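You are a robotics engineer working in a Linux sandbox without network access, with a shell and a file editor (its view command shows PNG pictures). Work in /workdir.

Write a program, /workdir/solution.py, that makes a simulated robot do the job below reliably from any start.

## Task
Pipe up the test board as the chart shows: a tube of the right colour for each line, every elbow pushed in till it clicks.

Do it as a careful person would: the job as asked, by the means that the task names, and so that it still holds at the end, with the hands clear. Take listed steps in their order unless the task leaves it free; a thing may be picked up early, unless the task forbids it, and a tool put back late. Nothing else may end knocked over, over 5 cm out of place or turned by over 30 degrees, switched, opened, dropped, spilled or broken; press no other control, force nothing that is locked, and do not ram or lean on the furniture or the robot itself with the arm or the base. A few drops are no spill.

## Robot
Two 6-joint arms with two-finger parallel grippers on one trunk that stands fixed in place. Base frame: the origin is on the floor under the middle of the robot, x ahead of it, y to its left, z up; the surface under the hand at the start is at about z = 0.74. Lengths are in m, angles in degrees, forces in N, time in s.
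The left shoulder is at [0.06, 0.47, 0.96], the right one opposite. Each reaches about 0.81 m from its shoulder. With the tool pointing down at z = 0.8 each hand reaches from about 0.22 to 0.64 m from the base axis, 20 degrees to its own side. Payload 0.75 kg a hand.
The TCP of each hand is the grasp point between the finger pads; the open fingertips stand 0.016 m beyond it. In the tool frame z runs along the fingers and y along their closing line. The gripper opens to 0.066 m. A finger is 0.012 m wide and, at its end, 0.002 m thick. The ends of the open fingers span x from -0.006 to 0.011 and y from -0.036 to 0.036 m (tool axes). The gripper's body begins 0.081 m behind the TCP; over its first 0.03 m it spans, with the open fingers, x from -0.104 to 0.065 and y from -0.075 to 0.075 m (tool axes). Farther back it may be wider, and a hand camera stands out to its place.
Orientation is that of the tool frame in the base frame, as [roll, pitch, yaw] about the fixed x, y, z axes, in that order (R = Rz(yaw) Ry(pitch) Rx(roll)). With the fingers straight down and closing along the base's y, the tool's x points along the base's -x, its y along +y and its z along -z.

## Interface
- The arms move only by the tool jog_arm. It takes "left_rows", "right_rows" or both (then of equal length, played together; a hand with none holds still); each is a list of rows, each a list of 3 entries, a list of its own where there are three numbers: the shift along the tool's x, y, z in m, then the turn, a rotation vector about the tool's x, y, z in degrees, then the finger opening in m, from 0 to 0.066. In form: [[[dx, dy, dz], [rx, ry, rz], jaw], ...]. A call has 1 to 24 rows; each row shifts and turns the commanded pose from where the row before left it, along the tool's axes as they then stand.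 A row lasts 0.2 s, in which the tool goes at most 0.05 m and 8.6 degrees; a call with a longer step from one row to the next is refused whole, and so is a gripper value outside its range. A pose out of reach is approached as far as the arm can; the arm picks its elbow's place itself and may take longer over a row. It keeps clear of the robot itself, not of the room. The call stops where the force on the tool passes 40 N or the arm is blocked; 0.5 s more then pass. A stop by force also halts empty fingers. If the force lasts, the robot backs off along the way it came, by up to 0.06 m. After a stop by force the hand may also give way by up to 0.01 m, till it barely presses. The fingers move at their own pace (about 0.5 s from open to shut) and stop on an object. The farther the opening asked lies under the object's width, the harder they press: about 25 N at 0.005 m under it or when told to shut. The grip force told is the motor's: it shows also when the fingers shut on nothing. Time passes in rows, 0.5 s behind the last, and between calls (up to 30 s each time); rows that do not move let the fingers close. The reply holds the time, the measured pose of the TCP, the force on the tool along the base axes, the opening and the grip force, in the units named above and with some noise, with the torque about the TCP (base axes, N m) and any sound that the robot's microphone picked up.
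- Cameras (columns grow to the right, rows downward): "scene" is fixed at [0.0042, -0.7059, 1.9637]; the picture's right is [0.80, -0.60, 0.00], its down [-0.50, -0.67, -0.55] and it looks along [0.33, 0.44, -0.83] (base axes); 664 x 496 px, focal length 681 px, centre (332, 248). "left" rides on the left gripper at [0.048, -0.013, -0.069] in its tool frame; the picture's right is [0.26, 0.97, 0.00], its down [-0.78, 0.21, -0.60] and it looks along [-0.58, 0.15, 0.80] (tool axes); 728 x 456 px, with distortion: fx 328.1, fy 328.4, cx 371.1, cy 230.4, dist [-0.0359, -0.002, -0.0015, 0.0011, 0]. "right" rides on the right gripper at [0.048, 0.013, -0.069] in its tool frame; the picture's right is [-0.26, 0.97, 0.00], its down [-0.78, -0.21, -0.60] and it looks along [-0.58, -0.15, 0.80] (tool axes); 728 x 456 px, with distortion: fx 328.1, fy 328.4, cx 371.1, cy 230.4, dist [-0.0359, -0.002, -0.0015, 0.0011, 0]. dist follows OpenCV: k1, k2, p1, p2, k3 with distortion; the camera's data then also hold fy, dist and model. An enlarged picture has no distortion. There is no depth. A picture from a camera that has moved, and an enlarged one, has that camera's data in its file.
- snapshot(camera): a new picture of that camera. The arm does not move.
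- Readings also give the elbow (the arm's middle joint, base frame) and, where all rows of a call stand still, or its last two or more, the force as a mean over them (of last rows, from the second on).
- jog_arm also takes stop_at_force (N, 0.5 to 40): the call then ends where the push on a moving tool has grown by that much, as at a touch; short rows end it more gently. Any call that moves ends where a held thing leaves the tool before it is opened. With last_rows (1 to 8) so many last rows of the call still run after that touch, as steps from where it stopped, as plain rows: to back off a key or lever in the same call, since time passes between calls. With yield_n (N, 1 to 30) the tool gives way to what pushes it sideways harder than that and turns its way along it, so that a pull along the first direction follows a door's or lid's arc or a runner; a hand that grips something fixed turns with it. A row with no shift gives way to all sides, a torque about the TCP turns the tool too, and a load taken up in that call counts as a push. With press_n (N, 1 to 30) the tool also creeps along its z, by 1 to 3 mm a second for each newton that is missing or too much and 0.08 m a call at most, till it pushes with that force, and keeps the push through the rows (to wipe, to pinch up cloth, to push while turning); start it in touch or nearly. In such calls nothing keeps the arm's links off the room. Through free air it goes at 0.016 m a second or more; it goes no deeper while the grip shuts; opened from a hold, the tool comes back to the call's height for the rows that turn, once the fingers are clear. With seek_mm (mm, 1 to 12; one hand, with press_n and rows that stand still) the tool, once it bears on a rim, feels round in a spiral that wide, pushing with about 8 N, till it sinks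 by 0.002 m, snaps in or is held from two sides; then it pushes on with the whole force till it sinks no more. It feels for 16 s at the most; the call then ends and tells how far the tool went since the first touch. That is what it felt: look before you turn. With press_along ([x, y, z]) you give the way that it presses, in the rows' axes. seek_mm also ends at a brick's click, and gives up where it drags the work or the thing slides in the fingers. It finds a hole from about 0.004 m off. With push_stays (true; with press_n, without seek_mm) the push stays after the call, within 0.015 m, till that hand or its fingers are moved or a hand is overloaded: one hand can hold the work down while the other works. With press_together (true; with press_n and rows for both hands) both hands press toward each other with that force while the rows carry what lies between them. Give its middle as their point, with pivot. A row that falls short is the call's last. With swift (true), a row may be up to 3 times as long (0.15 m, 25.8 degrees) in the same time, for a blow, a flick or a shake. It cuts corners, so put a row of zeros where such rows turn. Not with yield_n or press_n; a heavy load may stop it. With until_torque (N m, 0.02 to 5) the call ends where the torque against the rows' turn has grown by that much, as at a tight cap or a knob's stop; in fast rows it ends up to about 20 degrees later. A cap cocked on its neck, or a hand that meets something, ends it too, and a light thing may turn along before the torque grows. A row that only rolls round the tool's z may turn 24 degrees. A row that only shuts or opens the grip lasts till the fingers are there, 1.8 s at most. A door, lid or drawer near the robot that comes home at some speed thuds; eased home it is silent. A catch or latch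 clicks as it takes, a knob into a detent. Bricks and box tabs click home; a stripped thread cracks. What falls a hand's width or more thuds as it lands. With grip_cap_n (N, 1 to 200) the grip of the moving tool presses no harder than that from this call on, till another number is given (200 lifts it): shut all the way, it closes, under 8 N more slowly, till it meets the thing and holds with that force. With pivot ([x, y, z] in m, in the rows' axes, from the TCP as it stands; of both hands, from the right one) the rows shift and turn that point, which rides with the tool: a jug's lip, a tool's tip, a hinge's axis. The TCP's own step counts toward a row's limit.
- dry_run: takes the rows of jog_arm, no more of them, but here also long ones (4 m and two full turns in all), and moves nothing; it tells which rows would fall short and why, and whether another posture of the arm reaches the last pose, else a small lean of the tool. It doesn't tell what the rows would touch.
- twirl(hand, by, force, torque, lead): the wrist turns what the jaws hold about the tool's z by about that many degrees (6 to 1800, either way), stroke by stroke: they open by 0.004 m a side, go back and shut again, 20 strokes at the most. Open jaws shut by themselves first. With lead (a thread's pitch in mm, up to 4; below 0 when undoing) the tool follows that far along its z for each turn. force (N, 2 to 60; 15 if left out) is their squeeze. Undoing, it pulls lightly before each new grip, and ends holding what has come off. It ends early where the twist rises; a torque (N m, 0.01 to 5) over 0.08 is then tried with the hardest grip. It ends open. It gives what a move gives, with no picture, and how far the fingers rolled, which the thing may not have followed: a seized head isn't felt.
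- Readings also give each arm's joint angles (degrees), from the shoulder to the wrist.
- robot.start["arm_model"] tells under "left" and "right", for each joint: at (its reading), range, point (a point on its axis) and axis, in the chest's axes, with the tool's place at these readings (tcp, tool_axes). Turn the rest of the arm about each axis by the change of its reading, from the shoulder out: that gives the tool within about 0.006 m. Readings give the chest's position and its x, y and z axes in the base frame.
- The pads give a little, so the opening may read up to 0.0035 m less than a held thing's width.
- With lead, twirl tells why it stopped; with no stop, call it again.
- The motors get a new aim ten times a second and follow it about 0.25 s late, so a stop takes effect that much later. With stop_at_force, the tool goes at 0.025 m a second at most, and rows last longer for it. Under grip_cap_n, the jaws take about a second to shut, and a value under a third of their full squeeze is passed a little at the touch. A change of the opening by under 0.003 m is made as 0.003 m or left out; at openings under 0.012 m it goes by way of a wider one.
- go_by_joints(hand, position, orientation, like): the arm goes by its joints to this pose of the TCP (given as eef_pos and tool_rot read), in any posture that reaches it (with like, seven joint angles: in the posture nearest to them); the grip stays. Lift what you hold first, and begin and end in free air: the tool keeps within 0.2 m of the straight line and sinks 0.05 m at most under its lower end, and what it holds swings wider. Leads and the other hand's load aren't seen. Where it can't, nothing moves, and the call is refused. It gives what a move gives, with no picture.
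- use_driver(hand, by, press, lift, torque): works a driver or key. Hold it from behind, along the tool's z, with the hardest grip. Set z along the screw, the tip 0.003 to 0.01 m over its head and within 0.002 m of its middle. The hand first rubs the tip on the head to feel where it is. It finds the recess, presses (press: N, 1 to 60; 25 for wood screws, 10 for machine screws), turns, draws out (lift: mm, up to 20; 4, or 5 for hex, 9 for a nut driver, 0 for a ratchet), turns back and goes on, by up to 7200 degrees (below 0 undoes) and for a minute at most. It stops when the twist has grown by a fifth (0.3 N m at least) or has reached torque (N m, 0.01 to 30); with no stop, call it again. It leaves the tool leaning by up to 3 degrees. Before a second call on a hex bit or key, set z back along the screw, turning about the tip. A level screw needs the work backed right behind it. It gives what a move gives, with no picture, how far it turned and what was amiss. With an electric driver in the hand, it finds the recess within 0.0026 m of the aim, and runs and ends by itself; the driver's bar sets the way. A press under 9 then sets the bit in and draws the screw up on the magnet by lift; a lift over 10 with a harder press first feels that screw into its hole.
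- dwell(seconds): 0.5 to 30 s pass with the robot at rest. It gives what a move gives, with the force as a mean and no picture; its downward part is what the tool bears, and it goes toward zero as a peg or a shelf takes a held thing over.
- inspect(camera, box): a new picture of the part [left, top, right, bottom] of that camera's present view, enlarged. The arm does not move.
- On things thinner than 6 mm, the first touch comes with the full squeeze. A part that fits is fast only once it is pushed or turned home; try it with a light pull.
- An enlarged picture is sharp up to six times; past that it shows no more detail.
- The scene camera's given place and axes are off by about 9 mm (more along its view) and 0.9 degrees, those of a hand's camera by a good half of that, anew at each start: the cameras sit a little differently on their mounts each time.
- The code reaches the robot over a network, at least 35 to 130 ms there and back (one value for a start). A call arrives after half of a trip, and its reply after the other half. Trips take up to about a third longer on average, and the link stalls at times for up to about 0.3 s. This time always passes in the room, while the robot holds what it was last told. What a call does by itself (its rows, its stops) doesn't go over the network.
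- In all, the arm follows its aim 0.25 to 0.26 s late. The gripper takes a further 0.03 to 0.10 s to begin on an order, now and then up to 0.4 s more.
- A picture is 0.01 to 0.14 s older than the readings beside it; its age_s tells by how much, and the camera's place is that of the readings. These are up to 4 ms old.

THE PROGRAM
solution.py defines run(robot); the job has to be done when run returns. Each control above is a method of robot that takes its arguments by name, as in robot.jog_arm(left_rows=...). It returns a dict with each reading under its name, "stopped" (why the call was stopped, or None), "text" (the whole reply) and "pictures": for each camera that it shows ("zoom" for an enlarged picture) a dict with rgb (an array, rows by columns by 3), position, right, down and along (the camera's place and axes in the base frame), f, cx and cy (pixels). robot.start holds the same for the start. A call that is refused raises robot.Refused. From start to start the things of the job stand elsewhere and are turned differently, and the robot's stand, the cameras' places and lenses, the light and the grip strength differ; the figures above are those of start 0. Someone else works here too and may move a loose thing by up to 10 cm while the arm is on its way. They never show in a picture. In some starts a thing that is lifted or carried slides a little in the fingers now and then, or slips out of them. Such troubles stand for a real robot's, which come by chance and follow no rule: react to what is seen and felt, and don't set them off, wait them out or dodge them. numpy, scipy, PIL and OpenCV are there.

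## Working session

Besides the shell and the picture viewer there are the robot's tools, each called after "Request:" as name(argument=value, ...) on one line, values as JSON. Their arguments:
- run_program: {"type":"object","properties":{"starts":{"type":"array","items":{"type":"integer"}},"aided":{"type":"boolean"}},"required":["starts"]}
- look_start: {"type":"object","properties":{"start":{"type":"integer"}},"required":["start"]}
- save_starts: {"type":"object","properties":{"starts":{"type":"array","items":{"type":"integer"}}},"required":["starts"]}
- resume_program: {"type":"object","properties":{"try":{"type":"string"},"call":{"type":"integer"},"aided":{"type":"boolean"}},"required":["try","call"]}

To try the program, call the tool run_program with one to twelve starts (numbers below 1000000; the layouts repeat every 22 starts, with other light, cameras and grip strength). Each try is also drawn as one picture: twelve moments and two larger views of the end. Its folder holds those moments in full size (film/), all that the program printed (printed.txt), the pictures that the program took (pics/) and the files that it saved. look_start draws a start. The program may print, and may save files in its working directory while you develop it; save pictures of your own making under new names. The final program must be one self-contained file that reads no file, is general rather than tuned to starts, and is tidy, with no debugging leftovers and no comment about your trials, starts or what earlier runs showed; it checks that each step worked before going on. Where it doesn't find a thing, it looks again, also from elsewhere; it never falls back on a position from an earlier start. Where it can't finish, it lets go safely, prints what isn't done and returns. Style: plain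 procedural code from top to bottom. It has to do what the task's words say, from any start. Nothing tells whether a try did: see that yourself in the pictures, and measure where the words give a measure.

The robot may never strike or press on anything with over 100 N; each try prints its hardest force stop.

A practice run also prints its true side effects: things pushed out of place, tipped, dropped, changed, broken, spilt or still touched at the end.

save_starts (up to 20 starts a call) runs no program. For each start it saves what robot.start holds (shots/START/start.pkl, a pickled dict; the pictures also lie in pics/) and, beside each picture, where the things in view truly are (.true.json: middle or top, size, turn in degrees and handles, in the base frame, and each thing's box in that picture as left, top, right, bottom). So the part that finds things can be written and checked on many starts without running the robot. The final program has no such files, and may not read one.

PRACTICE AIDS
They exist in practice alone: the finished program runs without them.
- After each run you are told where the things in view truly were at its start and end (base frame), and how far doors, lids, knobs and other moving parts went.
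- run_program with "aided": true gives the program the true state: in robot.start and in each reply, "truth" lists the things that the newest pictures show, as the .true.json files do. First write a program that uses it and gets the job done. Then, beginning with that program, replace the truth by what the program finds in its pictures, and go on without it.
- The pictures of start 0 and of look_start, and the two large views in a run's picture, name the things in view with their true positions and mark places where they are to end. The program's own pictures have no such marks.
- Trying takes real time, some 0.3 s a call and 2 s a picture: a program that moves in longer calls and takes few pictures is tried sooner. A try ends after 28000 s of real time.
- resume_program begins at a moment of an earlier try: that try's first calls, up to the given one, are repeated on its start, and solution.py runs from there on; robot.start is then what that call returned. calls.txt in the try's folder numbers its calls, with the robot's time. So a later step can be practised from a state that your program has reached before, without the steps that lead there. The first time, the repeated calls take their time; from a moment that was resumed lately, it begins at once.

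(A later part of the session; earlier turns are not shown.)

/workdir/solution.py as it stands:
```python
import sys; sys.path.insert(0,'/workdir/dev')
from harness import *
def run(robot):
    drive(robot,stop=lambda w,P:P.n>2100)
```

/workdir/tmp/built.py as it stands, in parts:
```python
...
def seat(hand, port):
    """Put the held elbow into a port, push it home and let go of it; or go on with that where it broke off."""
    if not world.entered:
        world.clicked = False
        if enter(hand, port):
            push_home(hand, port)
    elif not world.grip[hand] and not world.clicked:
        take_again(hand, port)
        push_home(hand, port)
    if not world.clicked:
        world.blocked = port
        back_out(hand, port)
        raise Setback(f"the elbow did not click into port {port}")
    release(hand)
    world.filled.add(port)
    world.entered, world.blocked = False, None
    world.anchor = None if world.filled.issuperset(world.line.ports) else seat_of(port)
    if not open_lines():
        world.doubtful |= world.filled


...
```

```bash
cd /workdir; for s in 66 67 68 69 70 71 72 73 74 121 122 123; do echo "--- $s"; grep "SETBACK\|FAULT\|pop\|pinched\|seated" runs/051_start$s/log.txt | sed 's/the force on the tool passed its limit.*/FORCE/; s/the elbow did not click into port/NOCLICK/; s/SETBACK //' | cut -c1-90 | tr '\n' ';' | sed 's/ [0-9]*s\]/]/g'; echo; done
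```

```text
--- 66

--- 67
[858] the elbow is not where it was;[1083] NOCLICK A;[1121] NOCLICK A;[1132] pinched 0.0 [-0.1311  0.9913  0.0088] [1.6556 1.6649 9.9573] 25.5;[1139] pinched 0.003 [0.9947 0.0975 0.033 ] [-6.442   0.4021 -2.7613] 11.0;[1158] pinched 0.0 [ 0.9754 -0.2202 -0.006 ] [-1.6476 -0.8163  0.3294] 19.8;[1165] pinched 0.0135 [0.8052 0.5536 0.2124] [-4.2429  1.7566 -4.8747] 8.7;[1168] pinched 0.0 [0.8052 0.5536 0.2124] [-3.6916  1.1368 -0.2118] 11.0;[1244] NOCLICK A;[1278] NOCLICK A;[1288] pinched 0.0 [ 0.9424 -0.3301  0.0538] [ 3.5321  0.0877 -0.9403] 25.4;[1296] pinched 0.0 [0.1319 0.9881 0.0786] [ 2.9836 -0.0511  6.0591] 24.4;[1303] pinched 0.0162 [0.8747 0.4292 0.2253] [-0.6103 -1.4167 -4.9231] 9.4;[1306] pinched 0.0066 [0.8747 0.4292 0.2253] [-5.0262 -2.8091 -4.4599] 16.8;[1310] stopped in row 4 (right hand): the held thing left the tool; the commanded po;
--- 68
[1060] the elbow is not where it was;[1257] the elbow was not found;
--- 69
[420] the elbow was not found;[1333] NOCLICK G;[1401] NOCLICK G;[1424] pinched 0.0032 [-0.787   0.6165  0.0237] [0.1418 0.1036 0.9662] 8.4;[1442] pinched 0.0 [-0.7281  0.6842 -0.042 ] [1.6808 2.6601 0.5881] 17.5;[1450] pinched 0.0 [ 0.01   -0.9907 -0.1356] [ 3.8364 -3.2987 -1.7444] 9.9;[1458] pinched 0.0 [0.9317 0.2514 0.2622] [1.161  1.2108 1.2682] 14.6;
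--- 70
[222] the elbow was not found;
--- 71
[264] the elbow is not in the fingers as it should be;[333] NOCLICK C;[394] NOCLICK C;[415] pinched 0.0 [-0.7352  0.6777  0.0121] [-1.4278 -0.7511 -2.4626] 21.7;[422] pinched 0.0 [-0.768  -0.6376 -0.0599] [-2.8933 -2.7855 -3.9365] 1.3;[428] pinched 0.0 [-0.025  -0.9989 -0.0401] [-1.3781 -1.9336 -2.4334] 15.7;[598] the right arm finds no free way;[701] stopped in row 11 (right hand): FORCE;[703] the tube slipped out of the right hand;[721] stopped in row 7 (right hand): the held thing left the tool; the commanded pos;[723] the tube slipped out of the right hand;[1171] NOCLICK X;[1853] stopped in row 11 (left hand): the held thing left the tool; the commanded po;[1855] the tube slipped out of the left hand;[1908] NOCLICK 3;[1944] NOCLICK 3;[1954] pinched 0.0 [-0.8667  0.4982 -0.0266] [-1.867  -1.0568 -1.0244] 22.8;[1960] pinched 0.0099 [0.8197 0.5463 0.172 ] [-1.7286 -2.2205 -4.768 ] 8.7;[1963] pinched 0.0 [0.8197 0.5463 0.172 ] [-1.2317 -1.3292 -2.1294] 22.2;[1969] pinched 0.0082 [-0.026   0.9893  0.1434] [-0.4606 -1.672  -2.6766] 7.1;[1972] pinched 0.0 [-0.026   0.9893  0.1434] [-0.2193  0.2251  1.6204] 15.1;
--- 72
[686] the left arm finds no free way;[889]    reply: {'heard': 'pop'};[1010] seated 0.6656 [ 0.3704 -0.697   0.5408] -0.999;[1026]    reply: {'heard': 'pop'};[1100] the elbow is not in the fingers as it should be;[1260] the elbow is not in the fingers as it should be;[1264] the elbow is not in the fingers as it should be;[1268] the elbow is not in the fingers as it should be;[1272] the elbow is not in the fingers as it should be;[1343] stopped in row 20 (left hand): the held thing left the tool; the commanded po;[1404] no way was found to show the tube;
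--- 73
[583] the fingers missed the elbow;
--- 74
[765] the elbow is not where it was;[818]    reply: {'heard': 'pop'};[916] seated 0.763 [-0.4678 -0.0729  0.132 ] -0.9995;[930]    reply: {'heard': 'pop'};
--- 121
[481] NOCLICK AUX;[504] FAULT downa;[519] seated 0.7259 [-0.8054  0.4066  0.4162] -0.9997;[531]    reply: {'heard': 'pop'};[556] the elbow is not where it was;[629] NOCLICK AUX;[902] the elbow is not where it was;[985] the tube slipped out of the right hand;[1063] FAULT dropa;[1068] the tube slipped out of the right hand;[1079] seated 0.7446 [-0.8144 -0.2194  0.2019] -1.0;[1089]    reply: {'heard': 'pop'};[1415] stopped in row 3 (right hand): the held thing left the tool; the commanded po;[1417] the tube slipped out of the right hand;[1462] the tube slipped out of the right hand;[1485] the elbow was not found;[1577] FAULT dropa;[1582] the tube slipped out of the right hand;[1593] seated 0.916 [-1.0271 -0.4385 -0.116 ] -0.9998;[1610]    reply: {'heard': 'pop'};[1610] stopped in row 5 (right hand): FORCE;[1629] the left arm finds no free way;[1902] FAULT drop;[1907] the tube slipped out of the left hand;[2068] a pose is out of reach;[2070]    reply: {'heard': 'pop'};
--- 122
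[341] the fingers missed the elbow;[461] FAULT dropa;[466] the tube slipped out of the left hand;[477] seated 0.6331 [-0.6846 -0.1783  0.3837] -1.0;[491]    reply: {'heard': 'pop'};[897] FAULT dropa;[902] the tube slipped out of the left hand;[913] seated 0.6168 [-0.9502 -0.8942 -0.1441] -0.9996;[927]    reply: {'heard': 'pop'};[1114] FAULT drop;[1119] the tube slipped out of the left hand;[1374] the elbow is not where it was;[1569] FAULT downa;[1586] seated 0.8759 [0.0279 0.4364 0.463 ] -0.9999;[1598] stopped in row 5 (left hand): FORCE;[1599]    reply: {'heard': 'pop'};
--- 123
[445] FAULT dropa;[450] the tube slipped out of the right hand;[461] seated 0.9061 [-0.6672  0.4485 -0.3809] -1.0;[474]    reply: {'heard': 'pop'};[610] FAULT drop;[615] the tube slipped out of the left hand;[668] stopped in row 8 (right hand): FORCE;[828] NOCLICK AUX;[1263] FAULT downa;[1279] seated 0.5857 [-0.1012 -0.8485 -0.0531] -0.9996;[1284] the elbow is not where it was;[1301] seated 0.6581 [ 0.0758 -0.3098 -0.4104] -1.0;[1307] the elbow is not where it was;[1325] seated 0.6357 [-0.6619  0.4006  0.061 ] -0.9992;[1342]    reply: {'heard': 'pop'};[1508] no way to take the elbow was found;[1636] FAULT halfa;[1641] the tube slipped out of the right hand;[1801] stopped in row 4 (left hand): the arm was blocked; the commanded pose is now ;[1821] the elbow is not where it was;[1881] FAULT dropa;[1886] the tube slipped out of the right hand;[1897] seated 0.6982 [-0.6937 -0.1449 -0.6068] -1.0;[1913]    reply: {'heard': 'pop'};[1940] stopped in row 9 (left hand): the held thing left the tool; the commanded pos;[1942] the tube slipped out of the left hand;
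```

```bash
cd /workdir; awk -F'[][ ]' '$2>=1900' runs/051_start121/log.txt | grep -v "spot\|swing\|stroke\|refit\|ring \|^  \|arranged" | cut -c1-170 | tail -60
```

```text
[1900 3483s] opening 0.0045
[1902 3486s] == step {'left': 'stem', 'right': None}  12
[1902 3486s] FAULT drop
[1907 3494s] SETBACK the tube slipped out of the left hand
[1907 3494s] == step {'left': None, 'right': None}  12
[1940 3558s] tubes board red:-2* yellow:-4* yellow:-2* green:-0 green:-12 blue:1* blue:0* blue:1*
[1940 3558s] next right namespace(colour='green', restarts=0, ports=['B', 'DOWN'], inserter='right') 1.0046 3
[1945 3578s] offset -0.0005 0.0014
[1948 3582s] down [ 0.0002 -0.0002  0.0014] False 1.0046
[1952 3592s] == step {'left': None, 'right': 'tube'}  12
[1970 3616s] hanging 0 0.9116 [ 0.3764 -0.0599  1.0663] stem [-0.1357 -0.2705 -0.9531] arm [ 0.2693 -0.9359  0.2272]
[1974 3624s] last 0.9375 along 0.1595 across 0.745 stem
[1975 3626s] settled 0.0011
[1976 3627s] opening 0.0045
[1978 3630s] == step {'left': 'stem', 'right': None}  12
[1987 3643s] last 0.878 along 0.1978 across 0.8158 body
[1991 3649s] settled 0.0015
[1992 3650s] opening 0.0117
[1994 3653s] == step {'left': None, 'right': 'body'}  12
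[2009 3674s] hanging 0 0.8333 [ 0.4334 -0.0465  0.8911] stem [ 0.3023 -0.4738  0.8271] arm [-0.3189  0.7675  0.5561]
[2025 3706s] hanging 0 0.6234 [ 0.357  -0.0226  0.9094] stem [-0.4739 -0.356   0.8054] arm [0.8354 0.1075 0.5391]
[2029 3719s] hanging 0 0.8267 [ 0.3573 -0.0219  0.9083] stem [-0.5482 -0.1629  0.8204] arm [0.8297 0.0177 0.5579]
[2034 3733s] last 0.77 along 0.0252 across 1.6886 stem
[2035 3735s] settled 0.0008
[2036 3736s] opening 0.0045
[2036 3736s] == step {'left': 'stem', 'right': 'body'}  12
[2050 3763s] brushed [ 0.1376 -0.6276  5.4511]
[2051 3765s] above [0. 0. 0.] [ 0.317  -0.505   1.6993]
[2052 3766s] press [ 0.317 -0.505  0.   ] [-0. -0. -3.] tip [-0.4971 -1.2571 -1.5968] [-7.4, -13.6, 5.6]
[2053 3768s] press [ 0.      0.     -1.5968] [ 0.   0.  -4.5] tip [-0.2807  0.0654 -4.501 ] [-5.4, -9.4, 6.0]
[2054 3770s] press [-0.2807  0.0654 -4.501 ] [-0. -0. -8.] tip [-0.0553 -0.402  -8.5522] [-3.2, -7.1, 10.1]
[2055 3772s]    reply: {'heard': 'snap'}
[2055 3772s] press [-0.0553 -0.402  -8.5522] [ -0.  -0. -12.] tip [  0.0501  -0.4127 -13.7558] [1.0, 1.1, 14.2]
[2058 3777s] == step {'left': 'stem', 'right': None} anchor 13
[2068 3802s] swung 0.9839 69.5277
[2068 3802s] SETBACK a pose is out of reach
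[2068 3802s] == step {'left': 'stem', 'right': None} anchor 13
[2070 3807s]    reply: {'heard': 'pop'}
[2079 3823s] last 0.8333 along -0.5193 across 0.9023 body
[2083 3827s] settled 0.0014
[2084 3829s] opening 0.0117
[2086 3831s] == step {'left': None, 'right': 'body'} anchor 13
[2096 3849s] brushed [-0.1486 -0.4805  5.6879]
[2100 3853s] above [0. 0. 0.] [-0.5249 -0.3585  0.3149]
[2101 3855s] press [-0.5249 -0.3585  0.    ] [-0. -0. -3.] tip [-1.979  -0.4812 -0.6286] [-5.5, -2.1, 8.0]
[2102 3857s] press [ 0.9717  0.2363 -0.6286] [ 1.4575  0.3544 -4.5   ] tip [-0.7472 -0.098  -1.7658] [-9.4, -4.1, 6.6]
[2103 3858s] press [-1.0857 -1.6071 -1.7658] [-0.3283 -1.4636 -4.5   ] tip [-0.6713 -0.1601 -2.6361] [15.4, 11.7, -0.6]
[2104 3860s] press [-0.6713 -0.1601 -2.6361] [-0. -0. -8.] tip [-0.316  -0.0012 -4.8717] [-1.2, -0.2, 8.7]
[2105 3861s] press [-0.316  -0.0012 -4.8717] [ -0.  -0. -12.] tip [-0.3377  0.0303 -8.6374] [0.0, 0.6, 12.3]
[2106 3863s]    reply: {'heard': 'snap'}
[2106 3863s] press [-0.3377  0.0303 -8.6374] [ -0.  -0. -14.] tip [ -0.1723  -0.0648 -13.3817] [3.4, 2.6, 13.7]
[2109 3868s] == step {'left': None, 'right': None}  14
[2109 3868s] Traceback (most recent call last):
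SystemError: dev stop
```

```bash
cd /workdir; f(){ echo "--- $1"; awk -F'[][ ]' -v a=$2 -v b=$3 '$2>=a && $2<=b' runs/051_start$1/log.txt | grep -v "spot\|swing \|stroke\|ring \|^  \|press \|above\|settled" | cut -c1-190; }; f 72 845 1010; f 74 740 916
```

```text
--- 72
[857 1476s] hanging 0 0.86 [0.4196 0.0756 0.8713] stem [-0.2263 -0.9176 -0.3269] arm [ 0.0596 -0.348   0.9356]
[857 1476s] arranged 0 20 0.2282 taker z [ 0.8165  0.4653 -0.3417] holder z [ 0.7873 -0.2838 -0.5473]
[863 1495s] refit 0.9686 shift [ 1.5875 -0.2573 -2.1105] turn [ 0.5095 -0.4033  4.473 ]
[863 1495s] last 0.9686 along -0.3388 across 2.5636 stem
[865 1498s] opening 0.0046
[865 1498s] == step {'left': 'body', 'right': 'stem'}  8
[870 1508s] refit 0.8263 shift [-0.0561  0.139  -1.0534] turn [ 0.6693 -1.0531  0.5851]
[873 1510s] refit 0.6771 shift [0.2177 0.0863 0.4665] turn [ 0.4396 -0.237   0.6498]
[873 1510s] swung 0.6685 0.1576
[875 1518s] brushed [ 0.063  -0.282   5.9586]
[880 1525s]    reply: {'heard': 'snap'}
[883 1530s] == step {'left': None, 'right': 'stem'} anchor 9
[887 1533s] refit 0.8298 shift [ 0.8836  0.3697 -0.5256] turn [-1.7545  0.7903  0.7733]
[887 1533s] arranged 2424 2 0.8754 taker z [-0.5174 -0.7491 -0.4137] holder z [ 0.1504  0.9553 -0.2543]
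[889 1545s]    reply: {'heard': 'pop'}
[892 1546s] refit 0.7005 shift [0.1408 0.3463 0.5561] turn [ 2.3087 -0.4734  1.3534]
[892 1546s] swung 0.6939 0.169
[894 1549s] refit 0.8065 shift [ 1.5141 -0.2651  0.6114] turn [0.0423 0.2961 0.4617]
[894 1549s] last 0.8065 along 1.6542 across 0.0158 body
[896 1552s] opening 0.0123
[898 1555s] == step {'left': 'body', 'right': None} anchor 9
[901 1560s] refit 0.5172 shift [ 3.0991 -0.2329 -0.1286] turn [ 0.9676 -2.2268  0.473 ]
[901 1560s] swung 0.4643 13.5786
[904 1563s] refit 0.6857 shift [-0.754   0.1752  0.3486] turn [  0.1136   1.5673 -12.6132]
[904 1563s] swung 0.651 0.7661
[910 1576s] brushed [-0.681   1.1672  3.8888]
[918 1587s]    reply: {'heard': 'snap'}
[921 1592s] == step {'left': None, 'right': None}  10
[927 1604s] pressed 2 left [ 0.5576  1.0272 -0.6455] 0.0
[928 1606s] == step {'left': None, 'right': None}  10
[933 1614s] pressed IN left [ -5.8195   9.1279 -28.3325] 0.0
[938 1623s] pressed IN left [ -6.059    9.551  -27.3494] 0.0
[945 1635s] pressed IN left [ -8.4388  12.4928 -30.6649] 0.0
[946 1637s] == step {'left': None, 'right': None}  9
[952 1647s] pressed A left [ 0.6021  0.591  -1.2681] 20.0
[953 1649s] == step {'left': None, 'right': None}  9
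[960 1665s] pressed B right [-0.5392 -0.7954  0.2268] 5.0
[961 1667s] == step {'left': None, 'right': None}  9
[968 1677s] pressed AUX right [-0.4655  0.177   0.4273] 0.0
[969 1680s] == step {'left': None, 'right': None}  9
[976 1690s] pressed P right [ 1.2736 -0.2116  1.5429] 0.0
[977 1692s] == step {'left': None, 'right': None}  9
[983 1701s] pressed DOWN right [ 0.3991 -0.173   0.2671] 0.0
[984 1703s] == step {'left': None, 'right': None}  9
[989 1710s] pressed UP right [-0.9096 -1.116   0.0682] 0.0
[990 1712s] == step {'left': None, 'right': None}  9
[997 1723s] pressed C right [ 0.2161  0.0926 -0.3557] 5.0
[998 1725s] == step {'left': None, 'right': None}  9
[1010 1743s] seated 0.6656 [ 0.3704 -0.697   0.5408] -0.999
--- 74
[742 1393s] opening 0.0118
[744 1396s] == step {'left': 'body', 'right': None}  6
[758 1416s] hanging 0 0.6859 [0.353  0.0236 1.0072] stem [-0.6356  0.1215 -0.7624] arm [-0.7435 -0.3623  0.5621]
[758 1416s] arranged 0 78 0.5606 taker z [-0.0363  0.8612  0.507 ] holder z [ 0.1606 -0.7949 -0.5851]
[764 1434s] refit 0.1622 shift [-0.9705 -0.6227 -0.7631] turn [ -0.3109 -23.7639  -2.1898]
[764 1434s] last 0.1622 along -2.7785 across 12.3369 stem
[765 1436s] SETBACK the elbow is not where it was
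[765 1436s] == step {'left': 'body', 'right': None}  6
[779 1456s] hanging 0 0.7871 [ 0.3382 -0.0234  1.0041] stem [-0.6172 -0.1856 -0.7646] arm [-0.4466 -0.7174  0.5346]
[779 1456s] arranged 0 20 0.3741 taker z [ 0.9878 -0.1001 -0.1191] holder z [-0.033  -0.9473 -0.3186]
[783 1464s] refit 0.9324 shift [1.3395 0.2039 0.585 ] turn [ 1.4936 -1.3202  3.3362]
[783 1464s] last 0.9324 along -0.0567 across 1.0623 stem
[785 1467s] opening 0.0045
[785 1467s] == step {'left': 'body', 'right': 'stem'}  6
[791 1483s] refit 0.9685 shift [ 3.9933 -0.1307  2.4695] turn [ -2.4215 -13.6238  12.7171]
[794 1486s] refit 0.939 shift [ 0.3922 -0.3828  0.288 ] turn [-0.7996 -1.0688 12.1553]
[797 1494s] brushed [ 0.5941 -1.0232  5.9669]
[802 1502s]    reply: {'heard': 'snap'}
[805 1508s] == step {'left': None, 'right': 'stem'} anchor 7
[810 1516s] refit 0.5213 shift [-1.6295 -1.2607 -0.3406] turn [ 5.1583 -0.6043  4.9415]
[810 1516s] swung 0.5445 6.6532
[810 1516s] arranged 2503 0 0.3537 taker z [-0.16   -0.9585 -0.2358] holder z [-0.4084  0.8176 -0.406 ]
[813 1523s] refit 0.7488 shift [ 1.0344  0.7379 -0.0853] turn [-3.8866  3.5798 -3.1707]
[815 1526s] refit 0.7326 shift [-0.1861 -1.3815  0.0652] turn [-0.6793  1.3327  2.169 ]
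[815 1526s] last 0.7326 along 0.0463 across 1.3948 body
[817 1530s] opening 0.0115
[818 1531s]    reply: {'heard': 'pop'}
[819 1533s] == step {'left': 'body', 'right': None} anchor 7
[822 1537s] refit 0.9448 shift [-2.2505  0.0397 -1.0532] turn [-0.2086 -1.4159  1.9277]
[825 1540s] refit 0.8782 shift [ 0.099  -0.1205  0.2665] turn [-0.4348 -0.0214  2.1073]
[829 1549s] brushed [ 0.0756 -0.7828  6.714 ]
[834 1558s]    reply: {'heard': 'snap'}
[837 1564s] == step {'left': None, 'right': None}  8
[845 1578s] pressed 2 left [ 0.2868  2.1124 -0.5875] 0.0
[846 1580s] == step {'left': None, 'right': None}  8
[852 1593s] pressed OUT right [ -5.5547  -7.1979 -24.1003] 0.0
[859 1604s] pressed OUT right [ -9.0142 -10.9902 -29.3973] 0.0
[866 1616s] pressed OUT right [ -5.4897  -6.9667 -24.0293] 0.0
[867 1618s] == step {'left': None, 'right': None}  7
[874 1629s] pressed B right [-0.8441  0.4523 -0.9315] 5.0
[875 1631s] == step {'left': None, 'right': None}  7
[881 1640s] pressed AUX right [-0.0508 -0.4189 -0.3941] 0.0
[882 1642s] == step {'left': None, 'right': None}  7
[887 1651s] pressed P right [-0.4196  0.1815 -0.9001] 0.0
[888 1653s] == step {'left': None, 'right': None}  7
[895 1663s] pressed DOWN right [-0.6763 -0.3792 -0.843 ] 0.0
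[896 1665s] == step {'left': None, 'right': None}  7
[903 1676s] pressed C right [ 0.1856  0.1584 -1.4723] 5.0
[904 1678s] == step {'left': None, 'right': None}  7
[916 1698s] seated 0.763 [-0.4678 -0.0729  0.132 ] -0.9995
```

```bash
cd /workdir && ls && wc -l src/*.py && cat dev/build.py && cat dev/full.sh
```

```text
dev
pics
runs
sheet.py
shots
solution.py
src
src_038
src_045
src_051
start0
tmp
   181 src/a_head.py
   186 src/b_move.py
   232 src/b_room.py
    97 src/c_camera.py
   156 src/d_board.py
   169 src/e_elbow.py
   164 src/f_table.py
    87 src/f_z_chart.py
   398 src/g_take.py
   224 src/h_pick.py
   403 src/i_insert.py
    34 src/y_note.py
   286 src/z_main.py
  2617 total
"""build the self-contained program from the parts"""
import glob,re,ast,sys
text=''.join(open(f).read() for f in sorted(glob.glob('/workdir/src/*.py')) if 'y_note' not in f)
text=''.join(l for l in text.splitlines(True) if not re.match(r'\s+(note\(|checkpoint\(\))',l))
text=re.sub(r'\n{4,}','\n\n\n',text); text=re.sub(r'([^\n])\n\n# ----',r'\1\n\n\n# ----',text)
tree=ast.parse(text)
import builtins
top={n.name for n in tree.body if isinstance(n,(ast.FunctionDef,ast.ClassDef))}|{t.id for n in tree.body if isinstance(n,ast.Assign) for x in n.targets for t in ast.walk(x) if isinstance(t,ast.Name)}
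top|={(a.asname or a.name) for n in tree.body if isinstance(n,(ast.Import,ast.ImportFrom)) for a in n.names}
used={n.id for n in ast.walk(tree) if isinstance(n,ast.Name) and isinstance(n.ctx,ast.Load)}
print('unused:',top-used-{'run'})
for f in tree.body:
    if isinstance(f,ast.FunctionDef):
        st={n.id for n in ast.walk(f) if isinstance(n,ast.Name) and isinstance(n.ctx,ast.Store)}|{a.arg for n in ast.walk(f) if isinstance(n,ast.arguments) for a in n.args+[x for x in (n.kwarg,n.vararg) if x]}|{n.name for n in ast.walk(f) if isinstance(n,(ast.FunctionDef,ast.ExceptHandler)) and n is not f and n.name}
        ld={n.id for n in ast.walk(f) if isinstance(n,ast.Name) and isinstance(n.ctx,ast.Load)}
        if ld-st-top-set(dir(builtins)): print(f.name,'unknown',ld-st-top-set(dir(builtins)))
        if st-ld-{'_'}: print(f.name,'unused local',st-ld-{'_'})
        if st&top: print(f.name,'shadows',st&top)
open(sys.argv[1] if len(sys.argv)>1 else '/workdir/solution.py','w').write(text); print(len(text.splitlines()),'lines, longest',max(map(len,text.splitlines())))
#!/bin/bash
cat > /workdir/solution.py <<EOT
import sys; sys.path.insert(0,'/workdir/dev')
from harness import *
def run(robot):
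    drive(robot,stop=lambda w,P:${1:-False})
EOT
```

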